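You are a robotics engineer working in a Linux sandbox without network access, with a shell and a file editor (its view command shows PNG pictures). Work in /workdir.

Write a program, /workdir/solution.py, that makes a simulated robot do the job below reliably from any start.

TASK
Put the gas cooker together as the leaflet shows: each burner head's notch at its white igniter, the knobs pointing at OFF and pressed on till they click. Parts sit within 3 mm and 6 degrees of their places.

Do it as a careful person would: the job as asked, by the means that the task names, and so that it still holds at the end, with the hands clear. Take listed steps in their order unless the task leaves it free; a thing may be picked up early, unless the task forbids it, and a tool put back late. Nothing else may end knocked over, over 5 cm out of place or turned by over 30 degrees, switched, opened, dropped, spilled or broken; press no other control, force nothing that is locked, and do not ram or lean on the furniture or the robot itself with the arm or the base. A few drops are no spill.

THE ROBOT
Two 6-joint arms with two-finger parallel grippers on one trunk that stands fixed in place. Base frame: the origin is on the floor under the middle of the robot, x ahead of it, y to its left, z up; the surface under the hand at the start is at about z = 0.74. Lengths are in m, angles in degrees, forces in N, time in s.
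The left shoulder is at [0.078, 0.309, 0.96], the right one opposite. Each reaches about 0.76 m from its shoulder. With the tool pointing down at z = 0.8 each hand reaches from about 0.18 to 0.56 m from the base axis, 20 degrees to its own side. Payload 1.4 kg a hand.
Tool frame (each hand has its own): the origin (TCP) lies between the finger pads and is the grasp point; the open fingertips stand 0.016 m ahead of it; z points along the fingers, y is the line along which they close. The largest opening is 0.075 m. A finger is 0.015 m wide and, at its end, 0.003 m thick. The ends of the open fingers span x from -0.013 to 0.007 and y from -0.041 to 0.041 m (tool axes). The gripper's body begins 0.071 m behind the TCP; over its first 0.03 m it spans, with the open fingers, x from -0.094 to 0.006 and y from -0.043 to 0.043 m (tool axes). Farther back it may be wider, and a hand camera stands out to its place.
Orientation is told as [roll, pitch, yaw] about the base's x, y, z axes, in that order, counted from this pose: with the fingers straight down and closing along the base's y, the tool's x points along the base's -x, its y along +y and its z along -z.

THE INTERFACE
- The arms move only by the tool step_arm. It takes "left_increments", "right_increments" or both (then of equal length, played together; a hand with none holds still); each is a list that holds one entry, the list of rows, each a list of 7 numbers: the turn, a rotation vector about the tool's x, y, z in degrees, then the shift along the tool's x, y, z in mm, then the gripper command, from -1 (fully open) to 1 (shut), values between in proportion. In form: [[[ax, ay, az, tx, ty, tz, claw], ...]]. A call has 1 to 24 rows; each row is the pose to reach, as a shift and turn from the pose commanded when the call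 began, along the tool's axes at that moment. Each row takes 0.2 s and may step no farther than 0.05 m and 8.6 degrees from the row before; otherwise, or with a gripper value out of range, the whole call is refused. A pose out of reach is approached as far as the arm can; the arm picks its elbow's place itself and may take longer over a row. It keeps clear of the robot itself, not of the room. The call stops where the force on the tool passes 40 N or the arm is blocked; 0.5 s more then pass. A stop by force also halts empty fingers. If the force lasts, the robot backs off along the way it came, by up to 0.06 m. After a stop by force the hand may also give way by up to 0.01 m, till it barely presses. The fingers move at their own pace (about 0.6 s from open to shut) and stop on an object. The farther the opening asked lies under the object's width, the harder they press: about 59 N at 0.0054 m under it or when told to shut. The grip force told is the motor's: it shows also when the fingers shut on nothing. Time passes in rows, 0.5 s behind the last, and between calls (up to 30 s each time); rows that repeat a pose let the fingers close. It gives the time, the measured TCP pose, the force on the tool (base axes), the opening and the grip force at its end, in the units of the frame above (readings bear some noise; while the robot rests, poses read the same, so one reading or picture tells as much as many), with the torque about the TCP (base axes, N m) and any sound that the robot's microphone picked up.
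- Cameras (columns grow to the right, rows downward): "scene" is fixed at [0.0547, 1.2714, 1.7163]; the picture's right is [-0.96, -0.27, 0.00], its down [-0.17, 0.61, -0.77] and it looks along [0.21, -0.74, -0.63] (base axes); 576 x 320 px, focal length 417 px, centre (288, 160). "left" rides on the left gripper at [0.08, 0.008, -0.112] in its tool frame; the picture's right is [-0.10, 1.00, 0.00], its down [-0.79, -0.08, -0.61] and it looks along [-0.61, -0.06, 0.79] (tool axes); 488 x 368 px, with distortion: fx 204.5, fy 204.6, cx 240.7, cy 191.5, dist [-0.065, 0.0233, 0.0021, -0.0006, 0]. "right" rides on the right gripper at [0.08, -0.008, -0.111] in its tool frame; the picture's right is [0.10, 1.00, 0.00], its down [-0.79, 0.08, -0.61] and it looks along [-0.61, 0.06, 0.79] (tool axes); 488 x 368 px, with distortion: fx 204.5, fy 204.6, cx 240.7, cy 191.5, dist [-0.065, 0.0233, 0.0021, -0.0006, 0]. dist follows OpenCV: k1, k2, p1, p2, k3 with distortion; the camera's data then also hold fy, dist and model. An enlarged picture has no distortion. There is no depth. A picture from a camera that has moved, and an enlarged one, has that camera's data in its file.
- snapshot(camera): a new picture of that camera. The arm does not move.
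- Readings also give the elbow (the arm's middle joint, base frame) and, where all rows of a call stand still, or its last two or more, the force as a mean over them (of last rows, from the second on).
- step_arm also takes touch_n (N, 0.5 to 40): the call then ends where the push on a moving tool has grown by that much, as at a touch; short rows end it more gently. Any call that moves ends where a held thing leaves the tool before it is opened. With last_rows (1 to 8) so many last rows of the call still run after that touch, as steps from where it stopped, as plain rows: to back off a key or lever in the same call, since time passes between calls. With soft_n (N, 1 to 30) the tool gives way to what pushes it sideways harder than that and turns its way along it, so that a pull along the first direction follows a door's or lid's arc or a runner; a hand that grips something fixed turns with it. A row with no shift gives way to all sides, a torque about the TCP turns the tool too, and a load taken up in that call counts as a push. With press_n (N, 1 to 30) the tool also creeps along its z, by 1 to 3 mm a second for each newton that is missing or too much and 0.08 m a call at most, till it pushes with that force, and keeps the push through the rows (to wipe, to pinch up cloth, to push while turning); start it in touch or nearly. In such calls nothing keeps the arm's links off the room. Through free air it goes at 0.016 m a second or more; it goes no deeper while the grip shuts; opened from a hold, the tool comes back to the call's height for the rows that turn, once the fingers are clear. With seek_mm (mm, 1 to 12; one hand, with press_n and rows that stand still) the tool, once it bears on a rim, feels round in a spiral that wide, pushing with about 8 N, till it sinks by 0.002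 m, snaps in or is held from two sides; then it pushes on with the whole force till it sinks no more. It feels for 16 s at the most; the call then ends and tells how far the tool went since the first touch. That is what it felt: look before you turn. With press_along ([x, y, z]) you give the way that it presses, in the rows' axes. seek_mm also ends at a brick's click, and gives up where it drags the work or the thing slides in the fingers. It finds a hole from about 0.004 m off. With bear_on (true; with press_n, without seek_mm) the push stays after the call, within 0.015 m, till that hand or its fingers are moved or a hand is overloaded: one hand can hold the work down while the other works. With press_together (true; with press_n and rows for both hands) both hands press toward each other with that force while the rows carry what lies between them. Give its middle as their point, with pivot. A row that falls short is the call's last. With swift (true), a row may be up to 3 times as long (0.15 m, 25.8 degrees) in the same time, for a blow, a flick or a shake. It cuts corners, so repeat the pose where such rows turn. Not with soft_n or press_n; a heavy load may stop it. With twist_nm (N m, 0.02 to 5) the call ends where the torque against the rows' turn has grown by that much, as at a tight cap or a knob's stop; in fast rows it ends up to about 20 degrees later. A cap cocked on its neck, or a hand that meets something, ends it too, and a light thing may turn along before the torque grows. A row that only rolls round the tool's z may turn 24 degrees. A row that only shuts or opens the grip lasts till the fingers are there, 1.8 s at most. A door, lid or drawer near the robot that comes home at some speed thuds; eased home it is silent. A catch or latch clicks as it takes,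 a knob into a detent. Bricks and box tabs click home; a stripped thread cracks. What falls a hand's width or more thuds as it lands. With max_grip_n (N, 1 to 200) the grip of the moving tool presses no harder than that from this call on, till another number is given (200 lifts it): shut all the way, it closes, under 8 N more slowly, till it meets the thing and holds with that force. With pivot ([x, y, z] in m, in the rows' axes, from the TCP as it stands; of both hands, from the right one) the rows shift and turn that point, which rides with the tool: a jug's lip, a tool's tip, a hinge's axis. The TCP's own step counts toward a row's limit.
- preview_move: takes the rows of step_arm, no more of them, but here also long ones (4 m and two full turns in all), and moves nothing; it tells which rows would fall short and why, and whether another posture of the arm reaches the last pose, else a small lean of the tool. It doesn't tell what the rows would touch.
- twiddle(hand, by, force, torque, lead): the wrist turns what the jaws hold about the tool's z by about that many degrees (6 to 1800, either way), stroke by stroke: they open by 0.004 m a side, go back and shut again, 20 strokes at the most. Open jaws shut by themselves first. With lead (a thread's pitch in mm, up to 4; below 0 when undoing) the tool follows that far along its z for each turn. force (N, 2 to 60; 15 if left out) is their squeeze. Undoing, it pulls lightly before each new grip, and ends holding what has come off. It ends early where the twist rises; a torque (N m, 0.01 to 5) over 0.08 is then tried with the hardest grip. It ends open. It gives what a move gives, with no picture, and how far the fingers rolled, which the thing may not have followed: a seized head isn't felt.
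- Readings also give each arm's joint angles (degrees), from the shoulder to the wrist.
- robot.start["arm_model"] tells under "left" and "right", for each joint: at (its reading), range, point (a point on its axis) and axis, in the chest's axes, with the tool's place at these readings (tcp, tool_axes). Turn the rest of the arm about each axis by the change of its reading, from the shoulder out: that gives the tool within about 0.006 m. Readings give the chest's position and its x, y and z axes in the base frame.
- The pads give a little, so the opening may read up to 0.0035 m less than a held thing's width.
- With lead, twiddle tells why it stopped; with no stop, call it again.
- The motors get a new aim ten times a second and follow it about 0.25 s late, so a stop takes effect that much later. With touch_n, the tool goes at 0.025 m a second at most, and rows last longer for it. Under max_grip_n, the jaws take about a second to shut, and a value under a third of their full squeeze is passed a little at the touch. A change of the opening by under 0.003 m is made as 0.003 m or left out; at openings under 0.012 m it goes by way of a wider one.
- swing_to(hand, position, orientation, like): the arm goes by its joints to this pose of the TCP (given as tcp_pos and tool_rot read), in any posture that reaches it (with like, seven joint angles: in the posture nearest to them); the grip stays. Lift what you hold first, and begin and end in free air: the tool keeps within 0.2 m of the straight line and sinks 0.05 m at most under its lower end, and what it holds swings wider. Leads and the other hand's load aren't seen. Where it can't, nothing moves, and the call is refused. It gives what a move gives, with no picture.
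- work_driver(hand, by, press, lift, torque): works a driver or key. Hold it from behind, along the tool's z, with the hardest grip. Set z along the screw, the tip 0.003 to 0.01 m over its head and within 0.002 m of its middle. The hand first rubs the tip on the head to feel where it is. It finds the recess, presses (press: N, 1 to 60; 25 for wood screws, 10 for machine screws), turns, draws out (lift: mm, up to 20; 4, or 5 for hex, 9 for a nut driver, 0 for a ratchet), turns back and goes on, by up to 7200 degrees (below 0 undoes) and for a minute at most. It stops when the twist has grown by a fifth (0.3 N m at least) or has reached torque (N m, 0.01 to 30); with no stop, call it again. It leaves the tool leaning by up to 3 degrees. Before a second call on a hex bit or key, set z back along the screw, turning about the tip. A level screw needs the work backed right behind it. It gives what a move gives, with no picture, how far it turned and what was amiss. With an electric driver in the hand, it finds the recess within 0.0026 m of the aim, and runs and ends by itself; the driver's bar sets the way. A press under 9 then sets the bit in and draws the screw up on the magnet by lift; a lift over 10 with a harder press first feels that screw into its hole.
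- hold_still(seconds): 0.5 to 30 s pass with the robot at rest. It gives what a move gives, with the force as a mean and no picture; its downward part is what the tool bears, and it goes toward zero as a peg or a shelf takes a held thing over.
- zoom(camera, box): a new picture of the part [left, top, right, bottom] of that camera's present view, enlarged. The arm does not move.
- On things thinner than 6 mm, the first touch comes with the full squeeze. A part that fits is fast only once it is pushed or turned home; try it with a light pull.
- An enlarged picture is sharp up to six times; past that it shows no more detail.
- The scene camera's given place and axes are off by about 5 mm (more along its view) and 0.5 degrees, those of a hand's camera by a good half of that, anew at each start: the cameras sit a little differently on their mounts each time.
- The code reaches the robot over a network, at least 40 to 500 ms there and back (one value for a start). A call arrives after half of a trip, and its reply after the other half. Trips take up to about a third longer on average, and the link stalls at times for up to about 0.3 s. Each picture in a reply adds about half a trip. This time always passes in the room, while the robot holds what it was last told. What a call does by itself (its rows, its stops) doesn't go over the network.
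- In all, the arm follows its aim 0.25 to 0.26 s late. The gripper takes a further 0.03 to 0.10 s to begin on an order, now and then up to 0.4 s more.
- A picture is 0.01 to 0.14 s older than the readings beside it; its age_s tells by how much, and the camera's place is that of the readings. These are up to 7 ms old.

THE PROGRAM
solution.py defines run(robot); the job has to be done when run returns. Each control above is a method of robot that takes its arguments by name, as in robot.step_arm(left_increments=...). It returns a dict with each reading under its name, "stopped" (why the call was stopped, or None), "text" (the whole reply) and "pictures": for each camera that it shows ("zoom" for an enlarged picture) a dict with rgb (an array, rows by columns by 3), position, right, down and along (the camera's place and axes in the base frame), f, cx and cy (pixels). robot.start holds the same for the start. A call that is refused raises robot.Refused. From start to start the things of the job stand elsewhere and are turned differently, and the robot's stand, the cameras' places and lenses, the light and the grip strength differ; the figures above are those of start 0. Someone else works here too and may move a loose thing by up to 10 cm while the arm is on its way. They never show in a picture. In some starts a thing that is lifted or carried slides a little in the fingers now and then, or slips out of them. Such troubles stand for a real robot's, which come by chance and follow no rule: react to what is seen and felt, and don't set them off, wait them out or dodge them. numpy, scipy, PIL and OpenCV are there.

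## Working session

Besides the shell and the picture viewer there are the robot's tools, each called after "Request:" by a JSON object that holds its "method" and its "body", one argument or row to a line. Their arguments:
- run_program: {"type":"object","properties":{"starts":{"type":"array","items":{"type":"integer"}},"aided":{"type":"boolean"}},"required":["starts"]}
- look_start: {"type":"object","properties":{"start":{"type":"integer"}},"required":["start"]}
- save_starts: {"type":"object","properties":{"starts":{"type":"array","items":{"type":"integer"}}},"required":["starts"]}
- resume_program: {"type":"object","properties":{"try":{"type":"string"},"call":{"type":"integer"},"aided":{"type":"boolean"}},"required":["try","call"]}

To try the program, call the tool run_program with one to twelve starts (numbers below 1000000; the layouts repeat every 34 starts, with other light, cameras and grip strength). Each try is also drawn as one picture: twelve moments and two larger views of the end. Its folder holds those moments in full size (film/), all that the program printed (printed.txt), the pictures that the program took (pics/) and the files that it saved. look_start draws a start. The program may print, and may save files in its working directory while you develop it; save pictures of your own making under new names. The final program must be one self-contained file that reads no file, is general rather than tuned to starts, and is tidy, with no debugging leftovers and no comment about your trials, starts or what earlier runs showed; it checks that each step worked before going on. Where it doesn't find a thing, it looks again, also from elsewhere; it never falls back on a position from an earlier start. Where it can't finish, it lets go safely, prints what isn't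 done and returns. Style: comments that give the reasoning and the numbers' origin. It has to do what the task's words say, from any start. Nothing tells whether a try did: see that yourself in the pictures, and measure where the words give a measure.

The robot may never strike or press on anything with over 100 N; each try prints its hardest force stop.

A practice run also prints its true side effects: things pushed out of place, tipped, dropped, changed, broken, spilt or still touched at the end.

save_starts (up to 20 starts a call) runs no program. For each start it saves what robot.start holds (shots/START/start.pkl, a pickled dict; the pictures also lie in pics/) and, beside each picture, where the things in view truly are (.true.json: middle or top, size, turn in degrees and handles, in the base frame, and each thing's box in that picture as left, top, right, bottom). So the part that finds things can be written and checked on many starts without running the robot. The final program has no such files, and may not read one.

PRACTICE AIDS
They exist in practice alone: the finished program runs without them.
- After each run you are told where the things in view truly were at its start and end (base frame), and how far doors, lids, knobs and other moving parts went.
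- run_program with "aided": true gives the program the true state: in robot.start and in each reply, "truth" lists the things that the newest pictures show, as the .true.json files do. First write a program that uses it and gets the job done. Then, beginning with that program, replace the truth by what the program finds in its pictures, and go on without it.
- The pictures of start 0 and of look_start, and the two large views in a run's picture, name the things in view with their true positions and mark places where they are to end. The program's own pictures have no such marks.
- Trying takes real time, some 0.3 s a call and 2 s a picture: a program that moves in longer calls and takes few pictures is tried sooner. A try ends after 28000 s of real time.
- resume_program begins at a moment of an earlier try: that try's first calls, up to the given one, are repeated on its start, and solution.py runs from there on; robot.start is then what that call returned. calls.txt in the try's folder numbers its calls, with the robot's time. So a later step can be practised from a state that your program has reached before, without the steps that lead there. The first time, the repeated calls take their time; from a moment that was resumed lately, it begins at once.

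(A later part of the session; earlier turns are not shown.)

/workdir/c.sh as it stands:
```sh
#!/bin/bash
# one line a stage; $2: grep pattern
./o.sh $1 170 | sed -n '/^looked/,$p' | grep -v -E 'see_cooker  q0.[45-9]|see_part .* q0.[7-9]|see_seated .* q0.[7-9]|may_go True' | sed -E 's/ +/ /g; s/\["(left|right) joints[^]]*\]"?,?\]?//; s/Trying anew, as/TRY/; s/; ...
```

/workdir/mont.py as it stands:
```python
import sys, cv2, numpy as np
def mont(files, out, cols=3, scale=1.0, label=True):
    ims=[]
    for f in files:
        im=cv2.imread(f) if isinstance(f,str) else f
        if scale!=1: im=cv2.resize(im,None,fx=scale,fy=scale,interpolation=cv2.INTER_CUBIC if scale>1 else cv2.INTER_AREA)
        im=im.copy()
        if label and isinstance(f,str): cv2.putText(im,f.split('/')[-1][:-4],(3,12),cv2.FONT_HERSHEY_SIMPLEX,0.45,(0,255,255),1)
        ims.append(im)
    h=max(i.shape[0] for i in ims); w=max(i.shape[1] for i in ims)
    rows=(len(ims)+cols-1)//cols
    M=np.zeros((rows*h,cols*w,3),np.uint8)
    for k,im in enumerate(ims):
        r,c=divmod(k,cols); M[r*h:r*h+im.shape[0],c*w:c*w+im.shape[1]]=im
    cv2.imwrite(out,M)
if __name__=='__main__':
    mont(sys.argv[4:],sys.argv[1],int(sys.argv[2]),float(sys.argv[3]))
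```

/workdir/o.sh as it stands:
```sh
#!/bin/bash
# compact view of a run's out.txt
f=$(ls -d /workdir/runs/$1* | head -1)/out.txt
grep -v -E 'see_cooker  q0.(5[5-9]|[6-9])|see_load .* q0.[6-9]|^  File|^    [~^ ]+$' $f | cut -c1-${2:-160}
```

Request:
{"method": "run_program", "body": {
  "starts": [78,91,80,76,61,49,51,87,88,55,60,65]
}}

```text
start 78: the program ran to its end; ended at 522 s after 433 calls; force stops 0; side effects: none; picture: runs/032_start78/film.png
truly, at the start (base frame, m): gas cooker middle [0.431, 0.091, 0.786], turned -91.0 degrees; burner tray middle [0.255, 0.505, 0.747], turned -89.0 degrees; large burner head middle [0.245, -0.079, 0.753], turned -94.0 degrees; brass flame ring middle [0.234, 0.031, 0.747], turned 165.0 degrees; large burner cap middle [0.232, 0.252, 0.747], turned -89.0 degrees; pan support middle [0.452, 0.46, 0.77], turned 160.0 degrees; burner tray middle [0.29, -0.269, 0.747], turned 172.0 degrees; small burner head middle [0.215, 0.358, 0.753], turned -66.0 degrees; small burner cap middle [0.426, -0.176, 0.747], turned 160.0 degrees; pan support middle [0.514, -0.33, 0.77], turned 48.0 degrees; control knob middle [0.197, 0.108, 0.75], turned -71.0 degrees; control knob middle [0.233, 0.173, 0.75], turned -140.0 degrees
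truly, at the end (base frame, m): gas cooker middle [0.431, 0.091, 0.786], turned -91.0 degrees; burner tray middle [0.468, 0.204, 0.809], turned 179.0 degrees; large burner head middle [0.468, 0.203, 0.823], turned -91.0 degrees; brass flame ring middle [0.468, 0.204, 0.837], turned -134.0 degrees; large burner cap middle [0.468, 0.204, 0.846], turned -100.0 degrees; pan support middle [0.468, 0.204, 0.832], turned 89.0 degrees; burner tray middle [0.465, -0.001, 0.809], turned -60.0 degrees; small burner head middle [0.465, 0.0, 0.823], turned -91.0 degrees; small burner cap middle [0.465, 0.0, 0.837], turned 179.0 degrees; pan support middle [0.464, -0.002, 0.832], turned 89.0 degrees; control knob middle [0.34, 0.057, 0.816], turned -90.0 degrees; control knob middle [0.342, 0.149, 0.816], turned -92.0 degrees
The cooker is put together.
real 1059s

start 91: the program ran to its end; ended at 613 s after 464 calls; force stops 0; side effects: none; picture: runs/032_start91/film.png
truly, at the start (base frame, m): gas cooker middle [0.432, 0.121, 0.786], turned -86.0 degrees; burner tray middle [0.375, 0.485, 0.747], turned -24.0 degrees; large burner head middle [0.238, -0.085, 0.753], turned -26.0 degrees; brass flame ring middle [0.431, -0.218, 0.747], turned -46.0 degrees; large burner cap middle [0.238, 0.265, 0.747], turned -83.0 degrees; pan support middle [0.59, 0.509, 0.77], turned -60.0 degrees; burner tray middle [0.293, -0.257, 0.747], turned -85.0 degrees; small burner head middle [0.207, 0.371, 0.753], turned -36.0 degrees; small burner cap middle [0.239, 0.023, 0.747], turned -177.0 degrees; pan support middle [0.474, -0.371, 0.77], turned -18.0 degrees; control knob middle [0.25, 0.145, 0.75], turned -128.0 degrees; control knob middle [0.186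, 0.183, 0.75], turned 121.0 degrees
truly, at the end (base frame, m): gas cooker middle [0.432, 0.121, 0.786], turned -86.0 degrees; burner tray middle [0.459, 0.237, 0.809], turned -46.0 degrees; large burner head middle [0.46, 0.236, 0.823], turned -86.0 degrees; brass flame ring middle [0.459, 0.236, 0.837], turned -12.0 degrees; large burner cap middle [0.459, 0.236, 0.846], turned -68.0 degrees; pan support middle [0.458, 0.237, 0.832], turned -86.0 degrees; burner tray middle [0.475, 0.032, 0.809], turned 34.0 degrees; small burner head middle [0.475, 0.032, 0.823], turned -86.0 degrees; small burner cap middle [0.475, 0.032, 0.837], turned -141.0 degrees; pan support middle [0.474, 0.031, 0.832], turned 4.0 degrees; control knob middle [0.345, 0.079, 0.816], turned -86.0 degrees; control knob middle [0.338, 0.171, 0.816], turned -86.0 degrees
The cooker is put together.
real 1237s

start 80: the program ran to its end; ended at 576 s after 445 calls; force stops 0; side effects: none; picture: runs/032_start80/film.png
truly, at the start (base frame, m): gas cooker middle [0.424, 0.282, 0.786], turned 88.0 degrees; burner tray middle [0.26, 0.655, 0.747], turned 16.0 degrees; large burner head middle [0.226, 0.023, 0.753], turned -3.0 degrees; brass flame ring middle [0.209, 0.116, 0.747], turned -88.0 degrees; large burner cap middle [0.23, 0.402, 0.747], turned -96.0 degrees; pan support middle [0.44, 0.61, 0.77], turned -175.0 degrees; burner tray middle [0.312, -0.181, 0.747], turned -115.0 degrees; small burner head middle [0.213, 0.518, 0.753], turned -57.0 degrees; small burner cap middle [0.229, 0.185, 0.747], turned -88.0 degrees; pan support middle [0.563, -0.062, 0.77], turned -3.0 degrees; control knob middle [0.215, 0.25, 0.75], turned -116.0 degrees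; control knob middle [0.244, 0.324, 0.75], turned -50.0 degrees
truly, at the end (base frame, m): gas cooker middle [0.424, 0.282, 0.786], turned 88.0 degrees; burner tray middle [0.39, 0.374, 0.809], turned -33.0 degrees; large burner head middle [0.385, 0.17, 0.823], turned 89.0 degrees; brass flame ring middle [0.385, 0.17, 0.837], turned 30.0 degrees; large burner cap middle [0.385, 0.17, 0.846], turned -148.0 degrees; pan support middle [0.39, 0.375, 0.832], turned 179.0 degrees; burner tray middle [0.385, 0.17, 0.809], turned 12.0 degrees; small burner head middle [0.391, 0.374, 0.823], turned 88.0 degrees; small burner cap middle [0.391, 0.374, 0.837], turned 21.0 degrees; pan support middle [0.384, 0.169, 0.832], turned -2.0 degrees; control knob middle [0.513, 0.223, 0.816], turned 89.0 degrees; control knob middle [0.515, 0.315, 0.816], turned 89.0 degrees
Trying anew, as the robot's body is in the way.
Trying anew, as a move ended early: out of reach.
The cooker is put together.
real 1188s

start 76: the program ran to its end; ended at 900 s after 374 calls; force stops 0; side effects: none; picture: runs/032_start76/film.png
truly, at the start (base frame, m): gas cooker middle [0.444, 0.1, 0.786], turned 96.0 degrees; burner tray middle [0.357, 0.627, 0.747], turned 168.0 degrees; large burner head middle [0.186, -0.036, 0.753], turned -88.0 degrees; brass flame ring middle [0.233, 0.049, 0.747], turned 5.0 degrees; large burner cap middle [0.24, 0.466, 0.747], turned 26.0 degrees; pan support middle [0.605, 0.665, 0.77], turned 84.0 degrees; burner tray middle [0.229, -0.25, 0.747], turned 83.0 degrees; small burner head middle [0.349, 0.431, 0.753], turned -37.0 degrees; small burner cap middle [0.231, 0.134, 0.747], turned -82.0 degrees; pan support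 middle [0.43, -0.263, 0.77], turned -127.0 degrees; control knob middle [0.225, 0.201, 0.75], turned -75.0 degrees; control knob middle [0.231, 0.305, 0.75], turned 103.0 degrees
truly, at the end (base frame, m): gas cooker middle [0.444, 0.1, 0.786], turned 96.0 degrees; burner tray middle [0.399, 0.188, 0.809], turned 97.0 degrees; large burner head middle [0.186, -0.036, 0.753], turned -88.0 degrees; brass flame ring middle [0.233, 0.049, 0.747], turned 5.0 degrees; large burner cap middle [0.24, 0.466, 0.747], turned 26.0 degrees; pan support middle [0.605, 0.665, 0.77], turned 84.0 degrees; burner tray middle [0.419, -0.016, 0.809], turned -139.0 degrees; small burner head middle [0.399, 0.187, 0.823], turned 96.0 degrees; pan support middle [0.43, -0.263, 0.77], turned -127.0 degrees; control knob middle [0.225, 0.201, 0.75], turned -75.0 degrees; control knob middle [0.231, 0.305, 0.75], turned 103.0 degrees
Not put on: large cap.
Not put on: pan support.
Not put on: pan support.
Not put on: knob.
Not put on: knob.
real 1446s

start 61: the program ran to its end; ended at 682 s after 452 calls; force stops 0; side effects: none; picture: runs/032_start61/film.png
truly, at the start (base frame, m): gas cooker middle [0.508, 0.218, 0.786], turned -78.0 degrees; burner tray middle [0.365, 0.689, 0.747], turned -92.0 degrees; large burner head middle [0.281, -0.007, 0.753], turned 62.0 degrees; brass flame ring middle [0.265, 0.102, 0.747], turned -101.0 degrees; large burner cap middle [0.28, 0.455, 0.747], turned -107.0 degrees; pan support middle [0.604, 0.604, 0.77], turned 170.0 degrees; burner tray middle [0.364, -0.207, 0.747], turned 4.0 degrees; small burner head middle [0.426, 0.512, 0.753], turned 57.0 degrees; small burner cap middle [0.257, 0.203, 0.747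], turned -93.0 degrees; pan support middle [0.56, -0.181, 0.77], turned -96.0 degrees; control knob middle [0.227, 0.265, 0.75], turned -104.0 degrees; control knob middle [0.297, 0.328, 0.75], turned -92.0 degrees
truly, at the end (base frame, m): gas cooker middle [0.508, 0.218, 0.786], turned -78.0 degrees; burner tray middle [0.518, 0.336, 0.809], turned -138.0 degrees; large burner head middle [0.519, 0.336, 0.823], turned -79.0 degrees; brass flame ring middle [0.52, 0.337, 0.837], turned -49.0 degrees; large burner cap middle [0.52, 0.337, 0.846], turned -165.0 degrees; pan support middle [0.519, 0.337, 0.832], turned 102.0 degrees; burner tray middle [0.561, 0.137, 0.809], turned 105.0 degrees; small burner head middle [0.561, 0.136, 0.823], turned -78.0 degrees; small burner cap middle [0.561, 0.136, 0.837], turned -40.0 degrees; pan support middle [0.56, 0.137, 0.832], turned -78.0 degrees; control knob middle [0.427, 0.164, 0.816], turned -77.0 degrees; control knob middle [0.408, 0.254, 0.816], turned -78.0 degrees
Trying anew, as a move ended early: stopped in row 5 (left hand): the held thing left the tool; the commanded 
The cooker is put together.
real 1364s

start 49: the program ran to its end; ended at 459 s after 452 calls; force stops 0; side effects: none; picture: runs/032_start49/film.png
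truly, at the start (base frame, m): gas cooker middle [0.505, 0.266, 0.786], turned -85.0 degrees; burner tray middle [0.344, 0.746, 0.747], turned 157.0 degrees; large burner head middle [0.291, -0.029, 0.753], turned -90.0 degrees; brass flame ring middle [0.281, 0.093, 0.747], turned -70.0 degrees; large burner cap middle [0.283, 0.439, 0.747], turned -86.0 degrees; pan support middle [0.583, 0.61, 0.77], turned -93.0 degrees; burner tray middle [0.342, -0.204, 0.747], turned 161.0 degrees; small burner head middle [0.409, 0.58, 0.753], turned 35.0 degrees; small burner cap middle [0.294, 0.233, 0.747], turned -91.0 degrees; pan support middle [0.544, -0.135, 0.77], turned -87.0 degrees; control knob middle [0.32, 0.308, 0.75], turned 25.0 degrees; control knob middle [0.253, 0.339, 0.75], turned 66.0 degrees
truly, at the end (base frame, m): gas cooker middle [0.505, 0.266, 0.786], turned -85.0 degrees; burner tray middle [0.53, 0.382, 0.809], turned 113.0 degrees; large burner head middle [0.531, 0.382, 0.823], turned -86.0 degrees; brass flame ring middle [0.531, 0.382, 0.837], turned 6.0 degrees; large burner cap middle [0.53, 0.382, 0.846], turned -150.0 degrees; pan support middle [0.531, 0.382, 0.832], turned -85.0 degrees; burner tray middle [0.547, 0.179, 0.809], turned -93.0 degrees; small burner head middle [0.548, 0.179, 0.823], turned -85.0 degrees; small burner cap middle [0.548, 0.18, 0.837], turned -64.0 degrees; pan support middle [0.547, 0.179, 0.832], turned -85.0 degrees; control knob middle [0.418, 0.224, 0.816], turned -85.0 degrees; control knob middle [0.41, 0.316, 0.816], turned -86.0 degrees
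The cooker is put together.
real 1074s

start 51: the program ran to its end; ended at 494 s after 441 calls; force stops 0; side effects: none; picture: runs/032_start51/film.png
truly, at the start (base frame, m): gas cooker middle [0.595, 0.204, 0.786], turned -91.0 degrees; burner tray middle [0.442, 0.646, 0.747], turned 172.0 degrees; large burner head middle [0.369, -0.037, 0.753], turned 167.0 degrees; brass flame ring middle [0.395, 0.067, 0.747], turned -83.0 degrees; large burner cap middle [0.379, 0.456, 0.747], turned -81.0 degrees; pan support middle [0.638, 0.635, 0.77], turned 148.0 degrees; burner tray middle [0.416, -0.185, 0.747], turned -108.0 degrees; small burner head middle [0.458, 0.479, 0.753], turned -4.0 degrees; small burner cap middle [0.381, 0.145, 0.747], turned -89.0 degrees; pan support middle [0.638, -0.131, 0.77], turned 138.0 degrees; control knob middle [0.397, 0.209, 0.75], turned -83.0 degrees; control knob middle [0.4, 0.273, 0.75], turned -50.0 degrees
truly, at the end (base frame, m): gas cooker middle [0.595, 0.204, 0.786], turned -91.0 degrees; burner tray middle [0.633, 0.316, 0.809], turned 140.0 degrees; large burner head middle [0.634, 0.317, 0.823], turned -92.0 degrees; brass flame ring middle [0.633, 0.317, 0.837], turned -43.0 degrees; large burner cap middle [0.633, 0.317, 0.846], turned -102.0 degrees; pan support middle [0.632, 0.315, 0.832], turned 179.0 degrees; burner tray middle [0.629, 0.112, 0.809], turned -99.0 degrees; small burner head middle [0.629, 0.112, 0.823], turned -91.0 degrees; small burner cap middle [0.629, 0.112, 0.837], turned -78.0 degrees; pan support middle [0.628, 0.111, 0.832], turned 179.0 degrees; control knob middle [0.505, 0.171, 0.816], turned -91.0 degrees; control knob middle [0.506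, 0.263, 0.816], turned -92.0 degrees
The cooker is put together.
real 1166s

start 87: the program ran to its end; ended at 549 s after 474 calls; force stops 0; side effects: none; picture: runs/032_start87/film.png
truly, at the start (base frame, m): gas cooker middle [0.472, 0.112, 0.786], turned -92.0 degrees; burner tray middle [0.3, 0.614, 0.747], turned -148.0 degrees; large burner head middle [0.29, -0.074, 0.753], turned -17.0 degrees; brass flame ring middle [0.26, 0.047, 0.747], turned -74.0 degrees; large burner cap middle [0.533, 0.45, 0.747], turned 175.0 degrees; pan support middle [0.499, 0.643, 0.77], turned 166.0 degrees; burner tray middle [0.369, -0.223, 0.747], turned 72.0 degrees; small burner head middle [0.338, 0.438, 0.753], turned 76.0 degrees; small burner cap middle [0.284, 0.13, 0.747], turned -103.0 degrees; pan support middle [0.595, -0.231, 0.77], turned 5.0 degrees; control knob middle [0.272, 0.205, 0.75], turned -132.0 degrees; control knob middle [0.295, 0.368, 0.75], turned -80.0 degrees
truly, at the end (base frame, m): gas cooker middle [0.472, 0.112, 0.786], turned -92.0 degrees; burner tray middle [0.511, 0.224, 0.809], turned 151.0 degrees; large burner head middle [0.511, 0.224, 0.823], turned -92.0 degrees; brass flame ring middle [0.512, 0.225, 0.837], turned 56.0 degrees; large burner cap middle [0.511, 0.225, 0.846], turned 143.0 degrees; pan support middle [0.51, 0.225, 0.832], turned 88.0 degrees; burner tray middle [0.505, 0.019, 0.809], turned 120.0 degrees; small burner head middle [0.505, 0.02, 0.823], turned -92.0 degrees; small burner cap middle [0.505, 0.02, 0.837], turned -75.0 degrees; pan support middle [0.504, 0.018, 0.832], turned 88.0 degrees; control knob middle [0.381, 0.08, 0.816], turned -93.0 degrees;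 control knob middle [0.384, 0.172, 0.816], turned -91.0 degrees
The cooker is put together.
real 1206s

start 88: the program ran to its end; ended at 605 s after 439 calls; force stops 0; side effects: none; picture: runs/032_start88/film.png
truly, at the start (base frame, m): gas cooker middle [0.517, 0.189, 0.786], turned -90.0 degrees; burner tray middle [0.327, 0.656, 0.747], turned -157.0 degrees; large burner head middle [0.33, -0.041, 0.753], turned -123.0 degrees; brass flame ring middle [0.327, 0.065, 0.747], turned -90.0 degrees; large burner cap middle [0.339, 0.368, 0.747], turned -78.0 degrees; pan support middle [0.519, 0.591, 0.77], turned -169.0 degrees; burner tray middle [0.363, -0.215, 0.747], turned -92.0 degrees; small burner head middle [0.339, 0.456, 0.753], turned -150.0 degrees; small burner cap middle [0.327, 0.14, 0.747], turned -90.0 degrees; pan support middle [0.61, -0.158, 0.77], turned 41.0 degrees; control knob middle [0.34, 0.206, 0.75], turned -164.0 degrees; control knob middle [0.338, 0.274, 0.75], turned 142.0 degrees
truly, at the end (base frame, m): gas cooker middle [0.517, 0.189, 0.786], turned -90.0 degrees; burner tray middle [0.552, 0.302, 0.809], turned 153.0 degrees; large burner head middle [0.553, 0.302, 0.823], turned -90.0 degrees; brass flame ring middle [0.553, 0.302, 0.837], turned -70.0 degrees; large burner cap middle [0.553, 0.302, 0.846], turned -88.0 degrees; pan support middle [0.551, 0.301, 0.832], turned 180.0 degrees; burner tray middle [0.553, 0.097, 0.809], turned 9.0 degrees; small burner head middle [0.553, 0.098, 0.823], turned -90.0 degrees; small burner cap middle [0.553, 0.098, 0.837], turned -83.0 degrees; pan support middle [0.553, 0.098, 0.832], turned 90.0 degrees; control knob middle [0.427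, 0.154, 0.816], turned -90.0 degrees; control knob middle [0.427, 0.246, 0.816], turned -91.0 degrees
Trying anew, as a move ended early: stopped in row 1 (left hand): the held thing left the tool; the commanded 
The cooker is put together.
real 1274s

start 55: the program ran to its end; ended at 543 s after 417 calls; force stops 0; side effects: none; picture: runs/032_start55/film.png
truly, at the start (base frame, m): gas cooker middle [0.497, 0.205, 0.786], turned -89.0 degrees; burner tray middle [0.305, 0.614, 0.747], turned 92.0 degrees; large burner head middle [0.301, 0.016, 0.753], turned -106.0 degrees; brass flame ring middle [0.277, 0.115, 0.747], turned -90.0 degrees; large burner cap middle [0.267, 0.448, 0.747], turned -93.0 degrees; pan support middle [0.478, 0.672, 0.77], turned -102.0 degrees; burner tray middle [0.416, -0.153, 0.747], turned 142.0 degrees; small burner head middle [0.501, 0.523, 0.753], turned -176.0 degrees; small burner cap middle [0.27, 0.188, 0.747], turned -86.0 degrees; pan support middle [0.629, -0.162, 0.77], turned -161.0 degrees; control knob middle [0.293, 0.259, 0.75], turned -91.0 degrees; control knob middle [0.316, 0.316, 0.75], turned -8.0 degrees
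truly, at the end (base frame, m): gas cooker middle [0.497, 0.205, 0.786], turned -89.0 degrees; burner tray middle [0.53, 0.319, 0.809], turned -37.0 degrees; large burner head middle [0.531, 0.319, 0.823], turned -90.0 degrees; brass flame ring middle [0.53, 0.319, 0.837], turned -19.0 degrees; large burner cap middle [0.531, 0.319, 0.846], turned -162.0 degrees; pan support middle [0.53, 0.319, 0.832], turned -89.0 degrees; burner tray middle [0.534, 0.114, 0.809], turned 165.0 degrees; small burner head middle [0.535, 0.115, 0.823], turned -89.0 degrees; small burner cap middle [0.535, 0.115, 0.837], turned -34.0 degrees; pan support middle [0.534, 0.113, 0.832], turned -89.0 degrees; control knob middle [0.408, 0.169, 0.816], turned -90.0 degrees
The cooker is put together.
real 1147s

start 60: the program ran to its end; ended at 665 s after 478 calls; force stops 0; side effects: none; picture: runs/032_start60/film.png
truly, at the start (base frame, m): gas cooker middle [0.501, 0.186, 0.786], turned -92.0 degrees; burner tray middle [0.365, 0.72, 0.747], turned -74.0 degrees; large burner head middle [0.365, -0.119, 0.753], turned -153.0 degrees; brass flame ring middle [0.31, 0.057, 0.747], turned -88.0 degrees; large burner cap middle [0.315, 0.387, 0.747], turned -95.0 degrees; pan support middle [0.551, 0.523, 0.77], turned -9.0 degrees; burner tray middle [0.396, -0.311, 0.747], turned -92.0 degrees; small burner head middle [0.277, 0.464, 0.753], turned -87.0 degrees; small burner cap middle [0.286, 0.136, 0.747], turned -100.0 degrees; pan support middle [0.596, -0.195, 0.77], turned 136.0 degrees; control knob middle [0.275, 0.223, 0.75], turned -82.0 degrees; control knob middle [0.299, 0.285, 0.75], turned 6.0 degrees
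truly, at the end (base frame, m): gas cooker middle [0.501, 0.186, 0.786], turned -92.0 degrees; burner tray middle [0.541, 0.298, 0.809], turned -141.0 degrees; large burner head middle [0.541, 0.298, 0.823], turned -93.0 degrees; brass flame ring middle [0.541, 0.298, 0.837], turned -70.0 degrees; large burner cap middle [0.54, 0.298, 0.846], turned -87.0 degrees; pan support middle [0.541, 0.299, 0.832], turned -92.0 degrees; burner tray middle [0.532, 0.094, 0.809], turned -44.0 degrees; small burner head middle [0.533, 0.094, 0.823], turned -93.0 degrees; small burner cap middle [0.533, 0.094, 0.837], turned -62.0 degrees; pan support middle [0.532, 0.093, 0.832], turned 178.0 degrees; control knob middle [0.41, 0.155, 0.816], turned -93.0 degrees; control knob middle [0.414, 0.247, 0.816], turned -94.0 degrees
The cooker is put together.
real 1282s

start 65: the program ran to its end; ended at 496 s after 447 calls; force stops 0; side effects: none; picture: runs/032_start65/film.png
truly, at the start (base frame, m): gas cooker middle [0.605, 0.116, 0.786], turned -81.0 degrees; burner tray middle [0.431, 0.571, 0.747], turned -90.0 degrees; large burner head middle [0.387, -0.075, 0.753], turned -10.0 degrees; brass flame ring middle [0.392, 0.022, 0.747], turned -114.0 degrees; large burner cap middle [0.394, 0.321, 0.747], turned -176.0 degrees; pan support middle [0.646, 0.464, 0.77], turned 82.0 degrees; burner tray middle [0.459, -0.235, 0.747], turned 1.0 degrees; small burner head middle [0.378, 0.428, 0.753], turned -130.0 degrees; small burner cap middle [0.33, 0.154, 0.747], turned 92.0 degrees; pan support middle [0.712, -0.266, 0.77], turned -114.0 degrees; control knob middle [0.396, 0.163, 0.75], turned -62.0 degrees; control knob middle [0.382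, 0.243, 0.75], turned -67.0 degrees
truly, at the end (base frame, m): gas cooker middle [0.605, 0.116, 0.786], turned -81.0 degrees; burner tray middle [0.623, 0.234, 0.809], turned -128.0 degrees; large burner head middle [0.623, 0.233, 0.823], turned -81.0 degrees; brass flame ring middle [0.623, 0.234, 0.837], turned -84.0 degrees; large burner cap middle [0.622, 0.234, 0.846], turned 173.0 degrees; pan support middle [0.622, 0.234, 0.832], turned 9.0 degrees; burner tray middle [0.654, 0.031, 0.809], turned 16.0 degrees; small burner head middle [0.655, 0.032, 0.823], turned -81.0 degrees; small burner cap middle [0.656, 0.032, 0.837], turned 112.0 degrees; pan support middle [0.653, 0.03, 0.832], turned -81.0 degrees; control knob middle [0.522, 0.068, 0.816], turned -81.0 degrees; control knob middle [0.507, 0.159, 0.816], turned -83.0 degrees
Trying anew, as a move ended early: out of reach.
The cooker is put together.
real 1135s
```

```bash
cd /workdir; ./c.sh 032_start76 . 330 | head -40; echo; ./c.sh 032_start55 '^knob' 700
```

```text
looked t=96
tray left cost 0.3 lean 42 span 4 from [0.34, 0.636, 0.74] t=96 at [1.5 -0.3 -0.6|0.1 0.3 -0.3] held [0.2 -0.2 -2.8|-1.9 0.3 -0.4] width 4.5 [5.7 -2.2 43.0|-0.3 1.1 1.5] [-5.2 -1.3 10.3|-0.1 0.3 -0.9] [0.0 -0.9 8.2|-0.4 0.0 -0.2] [0.1 0.4 1.0|-0.0 0.3 0.2] SEATED tray [-0.2 0.3 0.0|0.0 -0.3 0.0]
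tray right cost 0.4 lean 42 span 4 from [0.234, -0.248, 0.74] t=128 at [0.1 0.4 0.0|0.1 -0.1 -0.0] held [-0.7 1.9 -1.7|0.9 -0.3 -0.1] width 4.5 [0.8 4.2 45.1|1.6 0.1 -0.4] [-1.5 0.2 9.6|0.5 -0.2 0.0] [-0.4 1.0 8.1|0.7 -0.2 -0.1] [0.4 -0.7 0.5|0.1 0.1 0.1] SEATED tray [0.3 -0.3 0.0|-0.2 -0.2 0.0]
small head left cost 0.6 lean 0 span 45 from [0.337, 0.442, 0.74] t=170 at [-0.3 -1.2 -0.2|-0.1 0.1 -0.0] held [-0.0 -0.1 0.2|-0.3 0.5 0.1] width 44.5 [4.9 -1.5 39.8|-0.8 0.0 0.2] [2.0 1.3 17.7|0.3 0.1 0.6] [0.4 -1.1 16.5|0.4 -0.4 0.6] [0.4 0.4 7.0|-0.5 0.6 -0.4] press 4 [-0.5 -0.5 0.7|0.2 -0.2 0.2] SEATED small head [0.0 -0.2 0
large head left cost 3.0 lean 25 span 57 from [0.187, -0.031, 0.74] via [0.34 0.41] t=214 NOT THERE 
tile right [ 0.19 -0.03 0.74] large_head:0.29@0.19,-0.03,0.74 large_head:0.21@0.19,0.02,0.74 large_head:0.20@0.20,-0.09,0.74 large_head:0.13@0.23,0.03,0.74 4 cpu 5 TRU id large head [ 0.19 -0.03 0.74] 188 large_head:0.68/0.13/t1 196 large_head:0.68/0.13/t1 192 large_head:0.68/0.13/t1 -> None id large head [0.19 0.02 0.74] 212 la
tile left [0.28 0.03 0.74] large_head:0.37@0.19,-0.03,0.74 1 cpu 6 TRUE [] id large head [ 0.19 -0.03 0.74] 299 large_head:0.85/0.60/t1 292 large_head:0.85/0.60/t1 286 large_head:0.85/0.59/t1 -> large head [0.191, -0.033, 0.753] tilt 0
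large head left cost 1.6 lean 25 span 57 from [0.191, -0.033, 0.74] t=261 NOT THERE 
tile right [ 0.19 -0.03 0.74] large_head:0.31@0.19,-0.03,0.74 large_head:0.19@0.19,0.02,0.74 large_head:0.18@0.19,-0.09,0.74 3 cpu 5 TRUE [] id large head [0.19 0.02 0.74] 325 large_head:0.76/0.86/t98 329 large_head:0.19/0.31/t66 324 knob:0.19/0.38/t0 -> None id large head [ 0.19 -0.09 0.74] 349 large_head:0.75/0.85/t98 350 larg
tile left [0.28 0.03 0.74] large_head:0.37@0.19,-0.03,0.74 1 cpu 6 TRUE [] 
tile right [ 0.28 -0.25 0.74] 0 cpu 5 TRUE [] 
tile left [0.48 0.03 0.8 ] large_head:0.28@0.69,0.06,0.74 large_head:0.26@0.62,0.12,0.74 large_head:0.25@0.62,0.07,0.74 large_head:0.25@0.64,0.02,0.74 18 cpu 10 TRUE [] id large head [0.56 0.13 0.81] 398 large_head:0.66/0.46/t86 397 large_head:0.38/0.79/t91 396 knob:0.36/0.60/t0 -> None id large head [0.54 0.13 0.83] 421 large_h
large head left cost 1.5 lean 42 span 57 from [0.567, 0.075, 0.854] tilt 93 ASIDE t=324 455_see_part large head q0.18 k0.87 [1.4 -20.4 12.0|1.5 0.7 -0.0] NOT THERE 
tile left [0.57 0.09 0.8 ] large_head:0.27@0.67,0.06,0.74 large_head:0.23@0.62,0.07,0.74 large_head:0.23@0.67,-0.00,0.74 large_head:0.22@0.67,0.21,0.74 27 cpu 10 TRUE [ id large head [0.62 0.07 0.74] 477 knob:0.38/0.41/t0 480 large_head:0.28/0.55/t46 479 large_head:0.27/0.08/t134 -> None id large head [0.58 0.05 0.83] 502 large_
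INSPECT t=360 SEATED small head [-0.6 -0.6 0.0|-0.3 0.1 0.1] SEATED tray [-0.4 0.1 0.0|-0.4 0.3 -0.0] SEATED tray [-0.1 0.4 0.0|-0.3 0.0 0.0]
large head left cost 4.6 lean 38 span 57 from [0.585, 0.081, 0.85] tilt 43 ASIDE t=399 570_see_part large head q0.59 k0.79 [-5.6 4.3 -8.0|2.0 10.5 177.7] NOT THERE
large head left cost 4.1 lean 38 span 57 from [0.58, 0.058, 0.845] tilt 35 ASIDE t=412 571_see_part large head q0.60 k0.79 [7.6 8.1 14.9|-0.6 0.7 0.9] at [2.1 0.4 2.3|-0.3 0.2 0.1] release large head [0.584, 0.054, 0.845] tilt 35 lean 38 TRY the fingers missed the large head.
large head right cost 5.6 lean 46 span 57 from [0.584, 0.054, 0.845] tilt 35 ASIDE t=430 lag [ 0.12 -3.15 6.87 -5.62 0.51 0.27] q [34.5 66.1 18.1 54.9 11.3 12. ] TRY the arm fell short.
large head left cost 5.6 lean 54 span 57 from [0.584, 0.054, 0.845] tilt 35 ASIDE t=438 574_see_part large head q0.21 k0.33 [-8.2 1.4 18.3|0.5 -0.3 0.1] NOT THERE 
tile left [0.59 0.06 0.74] large_head:0.37@0.55,0.08,0.83 large_head:0.31@0.54,0.11,0.83 large_head:0.31@0.57,0.13,0.83 large_head:0.25@0.55,0.01,0.83 21 cpu 9 TRUE [] id large head [0.55 0.08 0.83] 598 large_head:0.27/0.62/t45 597 large_head:0.27/0.50/t90 596 knob:0.23/0.48/t0 -> None id large head [0.54 0.11 0.83] 621 large_he
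INSPECT t=456 SEATED small head [0.0 -0.1 0.0|-0.2 0.2 -0.1] SEATED tray [-0.2 0.0 0.0|-0.2 0.2 -0.0] SEATED tray [-0.0 -0.0 0.0|-0.3 -0.0 0.0]
large head left cost 2.1 lean 42 span 57 from [0.575, 0.115, 0.858] tilt 92 ASIDE t=488 664_see_part large head q0.26 k0.67 [-0.2 -18.0 2.5|9.1 0.9 0.0] NOT THERE 
tile left [0.58 0.13 0.74] large_head:0.29@0.56,0.09,0.83 large_head:0.25@0.55,0.13,0.83 large_head:0.24@0.67,0.21,0.74 large_head:0.20@0.64,0.12,0.74 11 cpu 8 TRUE [] id large head [0.56 0.09 0.83] 689 large_head:0.32/0.08/t135 691 large_head:0.27/0.21/t135 693 large_head:0.26/0.58/t89 -> None id large head [0.55 0.13 0.83] 716
tile left [0.48 0.03 0.8 ] large_head:0.25@0.68,0.06,0.74 large_head:0.24@0.64,0.01,0.74 large_head:0.22@0.62,0.06,0.74 large_head:0.21@0.62,0.11,0.74 16 cpu 10 TRUE [] id large head [0.62 0.06 0.74] 886 knob:0.62/0.44/t0 887 large_head:0.61/0.84/t93 884 large_cap:0.46/0.00/t0 -> None id large head [0.62 0.11 0.74] 909 small_cap
INSPECT t=550 SEATED small head [-0.2 -0.2 0.0|-0.2 0.1 0.1] SEATED tray [-0.1 0.0 0.0|-0.2 0.2 -0.0] SEATED tray [0.0 0.1 0.0|-0.3 0.1 0.0]
large head left cost 11.4 lean 34 span 57 from [0.582, 0.125, 0.834] tilt 86 ASIDE t=589 1002_see_part large head q0.28 k0.88 [-19.1 9.2 3.3|-0.4 -0.8 -116.0] NOT THERE 
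tile left [0.58 0.11 0.74] large_head:0.28@0.56,0.09,0.83 large_head:0.24@0.67,0.21,0.74 large_head:0.24@0.55,0.12,0.83 large_head:0.24@0.64,0.07,0.74 14 cpu 7 TRUE [] id large head [0.56 0.09 0.83] 1033 large_head:0.35/0.34/t137 1024 knob:0.28/0.41/t0 1029 large_head:0.27/0.19/t136 -> None id large head [0.55 0.12 0.83] 1055 la
tile left [0.68 0.03 0.74] large_head:0.36@0.72,0.10,0.74 large_head:0.30@0.69,0.06,0.74 large_head:0.28@0.72,0.07,0.74 large_head:0.28@0.70,-0.01,0.74 34 cpu 6 TRUE [] id large head [0.57 0.08 0.83] 1258 large_head:0.71/0.84/t43 1256 large_head:0.33/0.37/t152 1250 large_head:0.31/0.13/t134 -> None id large head [0.58 0.05 0.83]
tile left [0.48 0.03 0.8 ] large_head:0.25@0.68,0.06,0.74 large_head:0.24@0.64,0.02,0.74 large_head:0.23@0.63,0.07,0.74 large_head:0.22@0.61,0.12,0.74 19 cpu 7 TRUE [] id large head [0.68 0.06 0.74] 1502 large_head:0.67/0.84/t93 1495 small_cap:0.47/0.00/t0 1494 large_cap:0.43/0.00/t0 -> large head [0.675, 0.078, 0.769] tilt 93
INSPECT t=686 SEATED small head [-0.2 -0.1 0.0|-0.2 0.2 -0.1] SEATED tray [-0.2 0.1 0.0|-0.1 0.2 -0.0] SEATED tray [0.1 0.1 0.0|-0.3 0.0 0.0]
large head NO PLAN TRY neither hand can get at the large head. 
tile left [0.67 0.08 0.74] large_head:0.28@0.72,0.10,0.74 large_head:0.28@0.67,0.06,0.74 large_head:0.27@0.68,0.00,0.74 large_head:0.25@0.56,0.13,0.83 34 cpu 6 TRUE [] id large head [0.72 0.1 0.74] 1540 large_head:0.55/0.84/t93 1538 large_head:0.35/0.61/t42 1541 large_head:0.34/0.66/t27 -> None id large head [0.67 0.06 0.74] 156
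tile left [0.68 0.03 0.74] large_head:0.34@0.71,0.11,0.74 large_head:0.28@0.69,0.06,0.74 large_head:0.27@0.70,-0.01,0.74 large_head:0.25@0.58,0.07,0.83 36 cpu 6 TRUE [] id large head [0.71 0.11 0.74] 1787 large_head:0.53/0.65/t90 1786 large_head:0.39/0.53/t43 1789 large_head:0.33/0.00/t89 -> None id large head [0.69 0.06 0.74] 1
tile left [0.48 0.03 0.8 ] large_head:0.27@0.64,0.01,0.74 large_head:0.25@0.69,0.06,0.74 large_head:0.24@0.63,0.06,0.74 large_head:0.23@0.62,0.12,0.74 20 cpu 8 TRUE [] id large head [0.64 0.01 0.74] 2035 large_head:0.74/0.86/t132 2034 large_head:0.60/0.82/t48 2033 knob:0.44/0.32/t0 -> None id large head [0.69 0.06 0.74] 2063 lar
large head NO PLAN TRY neither hand can get at the large head. 
tile left [0.68 0.08 0.74] large_head:0.29@0.57,0.07,0.83 large_head:0.27@0.68,0.00,0.74 large_head:0.27@0.74,0.10,0.74 large_head:0.26@0.68,0.06,0.74 36 cpu 6 TRUE [] id large head [0.68 0. 0.74] 2096 large_head:0.36/0.48/t70 2092 large_head:0.36/0.29/t66 2091 large_head:0.35/0.48/t50 -> None id large head [0.74 0.1 0.74] 2116 
tile left [0.68 0.03 0.74] large_head:0.35@0.71,0.11,0.74 large_head:0.30@0.69,0.06,0.74 large_head:0.29@0.69,-0.00,0.74 large_head:0.27@0.57,0.08,0.83 35 cpu 7 TRUE [] id large head [0.71 0.11 0.74] 2339 large_head:0.54/0.64/t90 2338 large_head:0.35/0.56/t43 2341 large_head:0.30/0.00/t89 -> None id large head [0.69 0.06 0.74] 2
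large head left cost 5.4 lean 38 span 57 from [0.588, 0.078, 0.849] tilt 43 ASIDE t=855 2421_see_part large head q0.57 k0.79 [1.0 5.1 -8.2|1.6 10.1 173.7] at [1.0 0.1 0.1|0.1 0.3 0.0] release large head [0.579, 0.066, 0.847] tilt 43 lean 38 TRY the fingers missed the large head.
Stopped, as a step fails again and again. Not put on: large head. Not put on: flame ring. Not put on: small cap. Not put on: large cap. Not put on: pan support. Not put on: pan support. Not put on: knob. Not put on: knob. real 1446s

knob left cost 0.4 lean 12 span 11 from [0.301, 0.32, 0.74] t=425 at [-0.4 1.0 0.5|-0.3 0.3 -0.1] held [-0.2 -0.6 0.7|0.4 0.5 0.1] width 11.2 [-0.1 2.3 35.7|0.0 0.5 0.6] [1.4 -1.1 16.8|-0.2 0.3 0.1] [-0.8 -1.2 13.1|-0.1 -0.1 -0.1] [-0.8 -1.1 15.4|-0.4 -0.1 -0.1] [-1.4 -0.2 14.4|0.2 0.1 0.1] [0.3 0.6 7.0|0.3 0.1 0.1] press 4 [0.2 0.5 1.3|0.3 0.1 0.1] press 16 [0.2 0.4 1.3|0.3 0.1 0.0] press 24 !! 474.4 None 'heard: snap'] SEATED knob [-0.4 0.5 0.0|-0.1 0.1 -1.0]
knob left cost 1.1 lean 0 span 34 from [0.28, 0.262, 0.74] t=479 at [0.6 -1.1 0.3|0.4 0.2 0.3] held [1.2 0.3 1.2|-0.0 -0.2 1.0] width 34.4 [-1.2 -0.0 34.2|0.6 0.4 -0.9] [-0.1 -0.8 16.9|-0.2 -0.1 -0.5] [-0.9 0.1 4.5|0.3 0.5 0.2] press 4 [-0.9 0.5 1.2|0.5 0.4 0.0] press 16 [-1.1 0.4 1.2|0.3 0.5 -0.1] press 24 !! 515.7 None 'heard: snap'] SEATED knob [-0.1 0.7 0.0|0.0 -0.2 -1.0]
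```

View /workdir/runs/032_start55/film.png

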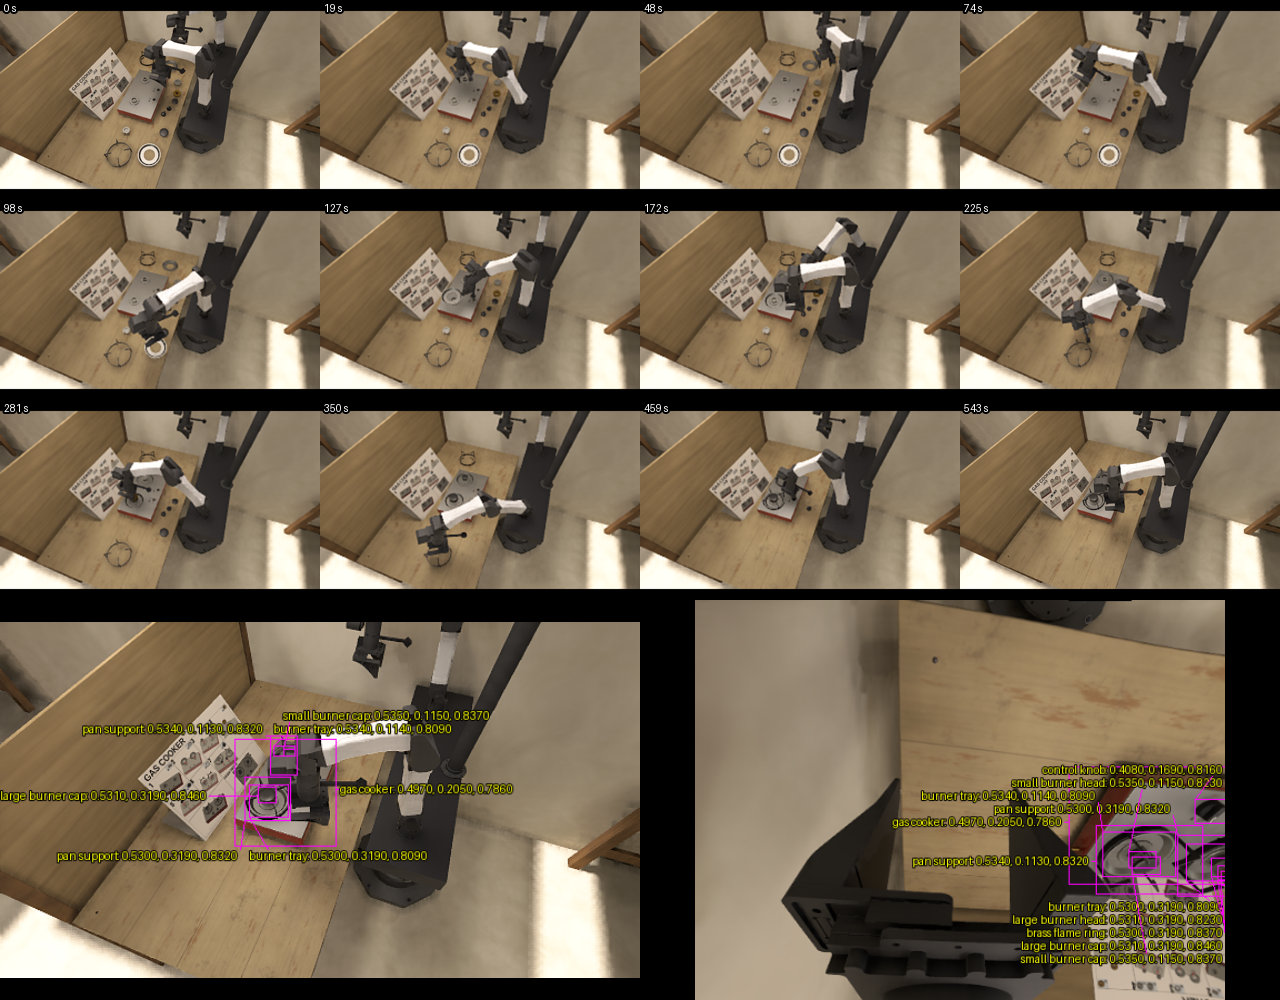

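```bash
cd /workdir && ./o.sh 032_start76 260 | sed -n '/^large head left cost 3.0/,/tile right . 0.28/p' | cut -c1-260; grep -n 'SURVEY' runs/032_start76/out.txt | cut -c1-300; ls runs/032_start76/ov | sed -n '/^17/p;/^18[0-9]/p;/^30[0-9]/p;/^31[0-9]/p' | paste -sd' '
```

```text
large head left cost 3.0 lean 25 span 57 swing 0 from [0.187, -0.031, 0.74] tilt 0 via [0.34 0.41] t=214
     165_see_part large head q0.76 k0.00 [-4.1 0.2 4.5|0.4 0.1 0.0]
   NOT THERE
  tile right [ 0.19 -0.03  0.74] large_head:0.29@0.19,-0.03,0.74 large_head:0.21@0.19,0.02,0.74 large_head:0.20@0.20,-0.09,0.74 large_head:0.13@0.23,0.03,0.74 4 cpu 5 TRUE []
    id large head [ 0.19 -0.03  0.74] 188 large_head:0.68/0.13/t1 196 large_head:0.68/0.13/t1 192 large_head:0.68/0.13/t1 -> None
    id large head [0.19 0.02 0.74] 212 large_head:0.77/0.86/t98 211 knob:0.18/0.41/t0 213 large_head:0.16/0.24/t67 -> None
    id large head [ 0.2  -0.09  0.74] 236 large_head:0.74/0.87/t98 238 large_head:0.33/0.67/t82 237 large_head:0.23/0.75/t69 -> None
    id large head [0.23 0.03 0.74] 258 small_cap:0.40/0.00/t0 257 large_cap:0.29/0.00/t0 256 flame_ring:0.21/0.00/t0 -> None
  tile left [0.28 0.03 0.74] large_head:0.37@0.19,-0.03,0.74 1 cpu 6 TRUE []
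    id large head [ 0.19 -0.03  0.74] 299 large_head:0.85/0.60/t1 292 large_head:0.85/0.60/t1 286 large_head:0.85/0.59/t1 -> large head [0.191, -0.033, 0.753] tilt 0
large head left cost 1.6 lean 25 span 57 swing 0 from [0.191, -0.033, 0.74] tilt 0  t=261
     302_see_part large head q0.80 k0.00 [1.3 -2.6 4.5|-0.0 -0.2 -0.0]
   NOT THERE
  tile right [ 0.19 -0.03  0.74] large_head:0.31@0.19,-0.03,0.74 large_head:0.19@0.19,0.02,0.74 large_head:0.18@0.19,-0.09,0.74 3 cpu 5 TRUE []
    id large head [0.19 0.02 0.74] 325 large_head:0.76/0.86/t98 329 large_head:0.19/0.31/t66 324 knob:0.19/0.38/t0 -> None
    id large head [ 0.19 -0.09  0.74] 349 large_head:0.75/0.85/t98 350 large_head:0.53/0.87/t82 353 large_head:0.20/0.15/t124 -> None
  tile left [0.28 0.03 0.74] large_head:0.37@0.19,-0.03,0.74 1 cpu 6 TRUE []
  tile right [ 0.28 -0.25  0.74]  0 cpu 5 TRUE []
5:SURVEY 11 
1700_identify.png 1701_identify.png 1702_identify.png 1703_identify.png 1704_identify.png 1705_identify.png 1706_identify.png 1707_identify.png 1708_identify.png 1709_identify.png 170_look_for_new.png 1710_identify.png 1711_identify.png 1712_identify.png 1713_identify.png 1714_identify.png 1715_identify.png 1716_look_for_new.png 1717_look_for_new.png 1718_look_for_new.png 1719_look_for_new.png 171_look_for_new.png 1720_look_for_new.png 1721_look_for_new.png 1722_look_for_new.png 1723_look_for_new.png 1724_identify.png 1725_identify.png 1726_identify.png 1727_identify.png 1728_identify.png 1729_identify.png 172_look_for_new.png 1730_identify.png 1731_identify.png 1732_identify.png 1733_identify.png 1734_identify.png 1735_identify.png 1736_identify.png 1737_identify.png 1738_identify.png 1739_identify.png 173_look_for_new.png 1740_look_for_new.png 1741_look_for_new.png 1742_look_for_new.png 1743_look_for_new.png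 1744_look_for_new.png 1745_look_for_new.png 1746_look_for_new.png 1747_look_for_new.png 1748_identify.png 1749_identify.png 174_look_for_new.png 1750_identify.png 1751_identify.png 1752_identify.png 1753_identify.png 1754_identify.png 1755_identify.png 1756_identify.png 1757_identify.png 1758_identify.png 1759_identify.png 175_look_for_new.png 1760_identify.png 1761_identify.png 1762_identify.png 1763_identify.png 1764_look_for_new.png 1765_look_for_new.png 1766_look_for_new.png 1767_look_for_new.png 1768_look_for_new.png 1769_look_for_new.png 176_look_for_new.png 1770_look_for_new.png 1771_look_for_new.png 1772_look_for_new.png 1773_look_for_new.png 1774_look_for_new.png 1775_look_for_new.png 1776_look_for_new.png 1777_look_for_new.png 1778_look_for_new.png 1779_look_for_new.png 177_look_for_new.png 1780_identify.png 1781_identify.png 1782_identify.png 1783_identify.png 1784_identify.png 1785_identify.png 1786_identify.png 1787_identify.png 1788_identify.png 1789_identify.png 178_look_for_new.png 1790_identify.png 1791_identify.png 1792_identify.png 1793_identify.png 1794_identify.png 1795_identify.png 1796_look_for_new.png 1797_look_for_new.png 1798_look_for_new.png 1799_look_for_new.png 179_look_for_new.png 1800_look_for_new.png 1801_look_for_new.png 1802_look_for_new.png 1803_look_for_new.png 1804_identify.png 1805_identify.png 1806_identify.png 1807_identify.png 1808_identify.png 1809_identify.png 180_look_for_new.png 1810_identify.png 1811_identify.png 1812_identify.png 1813_identify.png 1814_identify.png 1815_identify.png 1816_identify.png 1817_identify.png 1818_identify.png 1819_identify.png 181_look_for_new.png 1820_look_for_new.png 1821_look_for_new.png 1822_look_for_new.png 1823_look_for_new.png 1824_look_for_new.png 1825_look_for_new.png 1826_look_for_new.png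 1827_look_for_new.png 1828_identify.png 1829_identify.png 182_identify.png 1830_identify.png 1831_identify.png 1832_identify.png 1833_identify.png 1834_identify.png 1835_identify.png 1836_identify.png 1837_identify.png 1838_identify.png 1839_identify.png 183_identify.png 1840_identify.png 1841_identify.png 1842_identify.png 1843_identify.png 1844_look_for_new.png 1845_look_for_new.png 1846_look_for_new.png 1847_look_for_new.png 1848_look_for_new.png 1849_look_for_new.png 184_identify.png 1850_look_for_new.png 1851_look_for_new.png 1852_identify.png 1853_identify.png 1854_identify.png 1855_identify.png 1856_identify.png 1857_identify.png 1858_identify.png 1859_identify.png 185_identify.png 1860_identify.png 1861_identify.png 1862_identify.png 1863_identify.png 1864_identify.png 1865_identify.png 1866_identify.png 1867_identify.png 1868_look_for_new.png 1869_look_for_new.png 186_identify.png 1870_look_for_new.png 1871_look_for_new.png 1872_look_for_new.png 1873_look_for_new.png 1874_look_for_new.png 1875_look_for_new.png 1876_identify.png 1877_identify.png 1878_identify.png 1879_identify.png 187_identify.png 1880_identify.png 1881_identify.png 1882_identify.png 1883_identify.png 1884_identify.png 1885_identify.png 1886_identify.png 1887_identify.png 1888_identify.png 1889_identify.png 188_identify.png 1890_identify.png 1891_identify.png 1892_look_for_new.png 1893_look_for_new.png 1894_look_for_new.png 1895_look_for_new.png 1896_look_for_new.png 1897_look_for_new.png 1898_look_for_new.png 1899_look_for_new.png 189_identify.png 300_identify.png 301_identify.png 302_see_part.png 303_look_for_new.png 304_look_for_new.png 305_look_for_new.png 306_look_for_new.png 307_look_for_new.png 308_look_for_new.png 309_look_for_new.png 310_look_for_new.png 311_look_for_new.png 312_look_for_new.png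 313_look_for_new.png 314_look_for_new.png 315_look_for_new.png 316_look_for_new.png 317_look_for_new.png 318_look_for_new.png 319_identify.png
```

```bash
cd /workdir && O=runs/032_start76/ov; python mont.py tmp/m.png 3 0.9 $O/165_* $O/302_* $O/188_* $O/299_* $O/212_* $O/398_* $O/570_* $O/1258_* $O/1502_*
```

```text
(no output)
```

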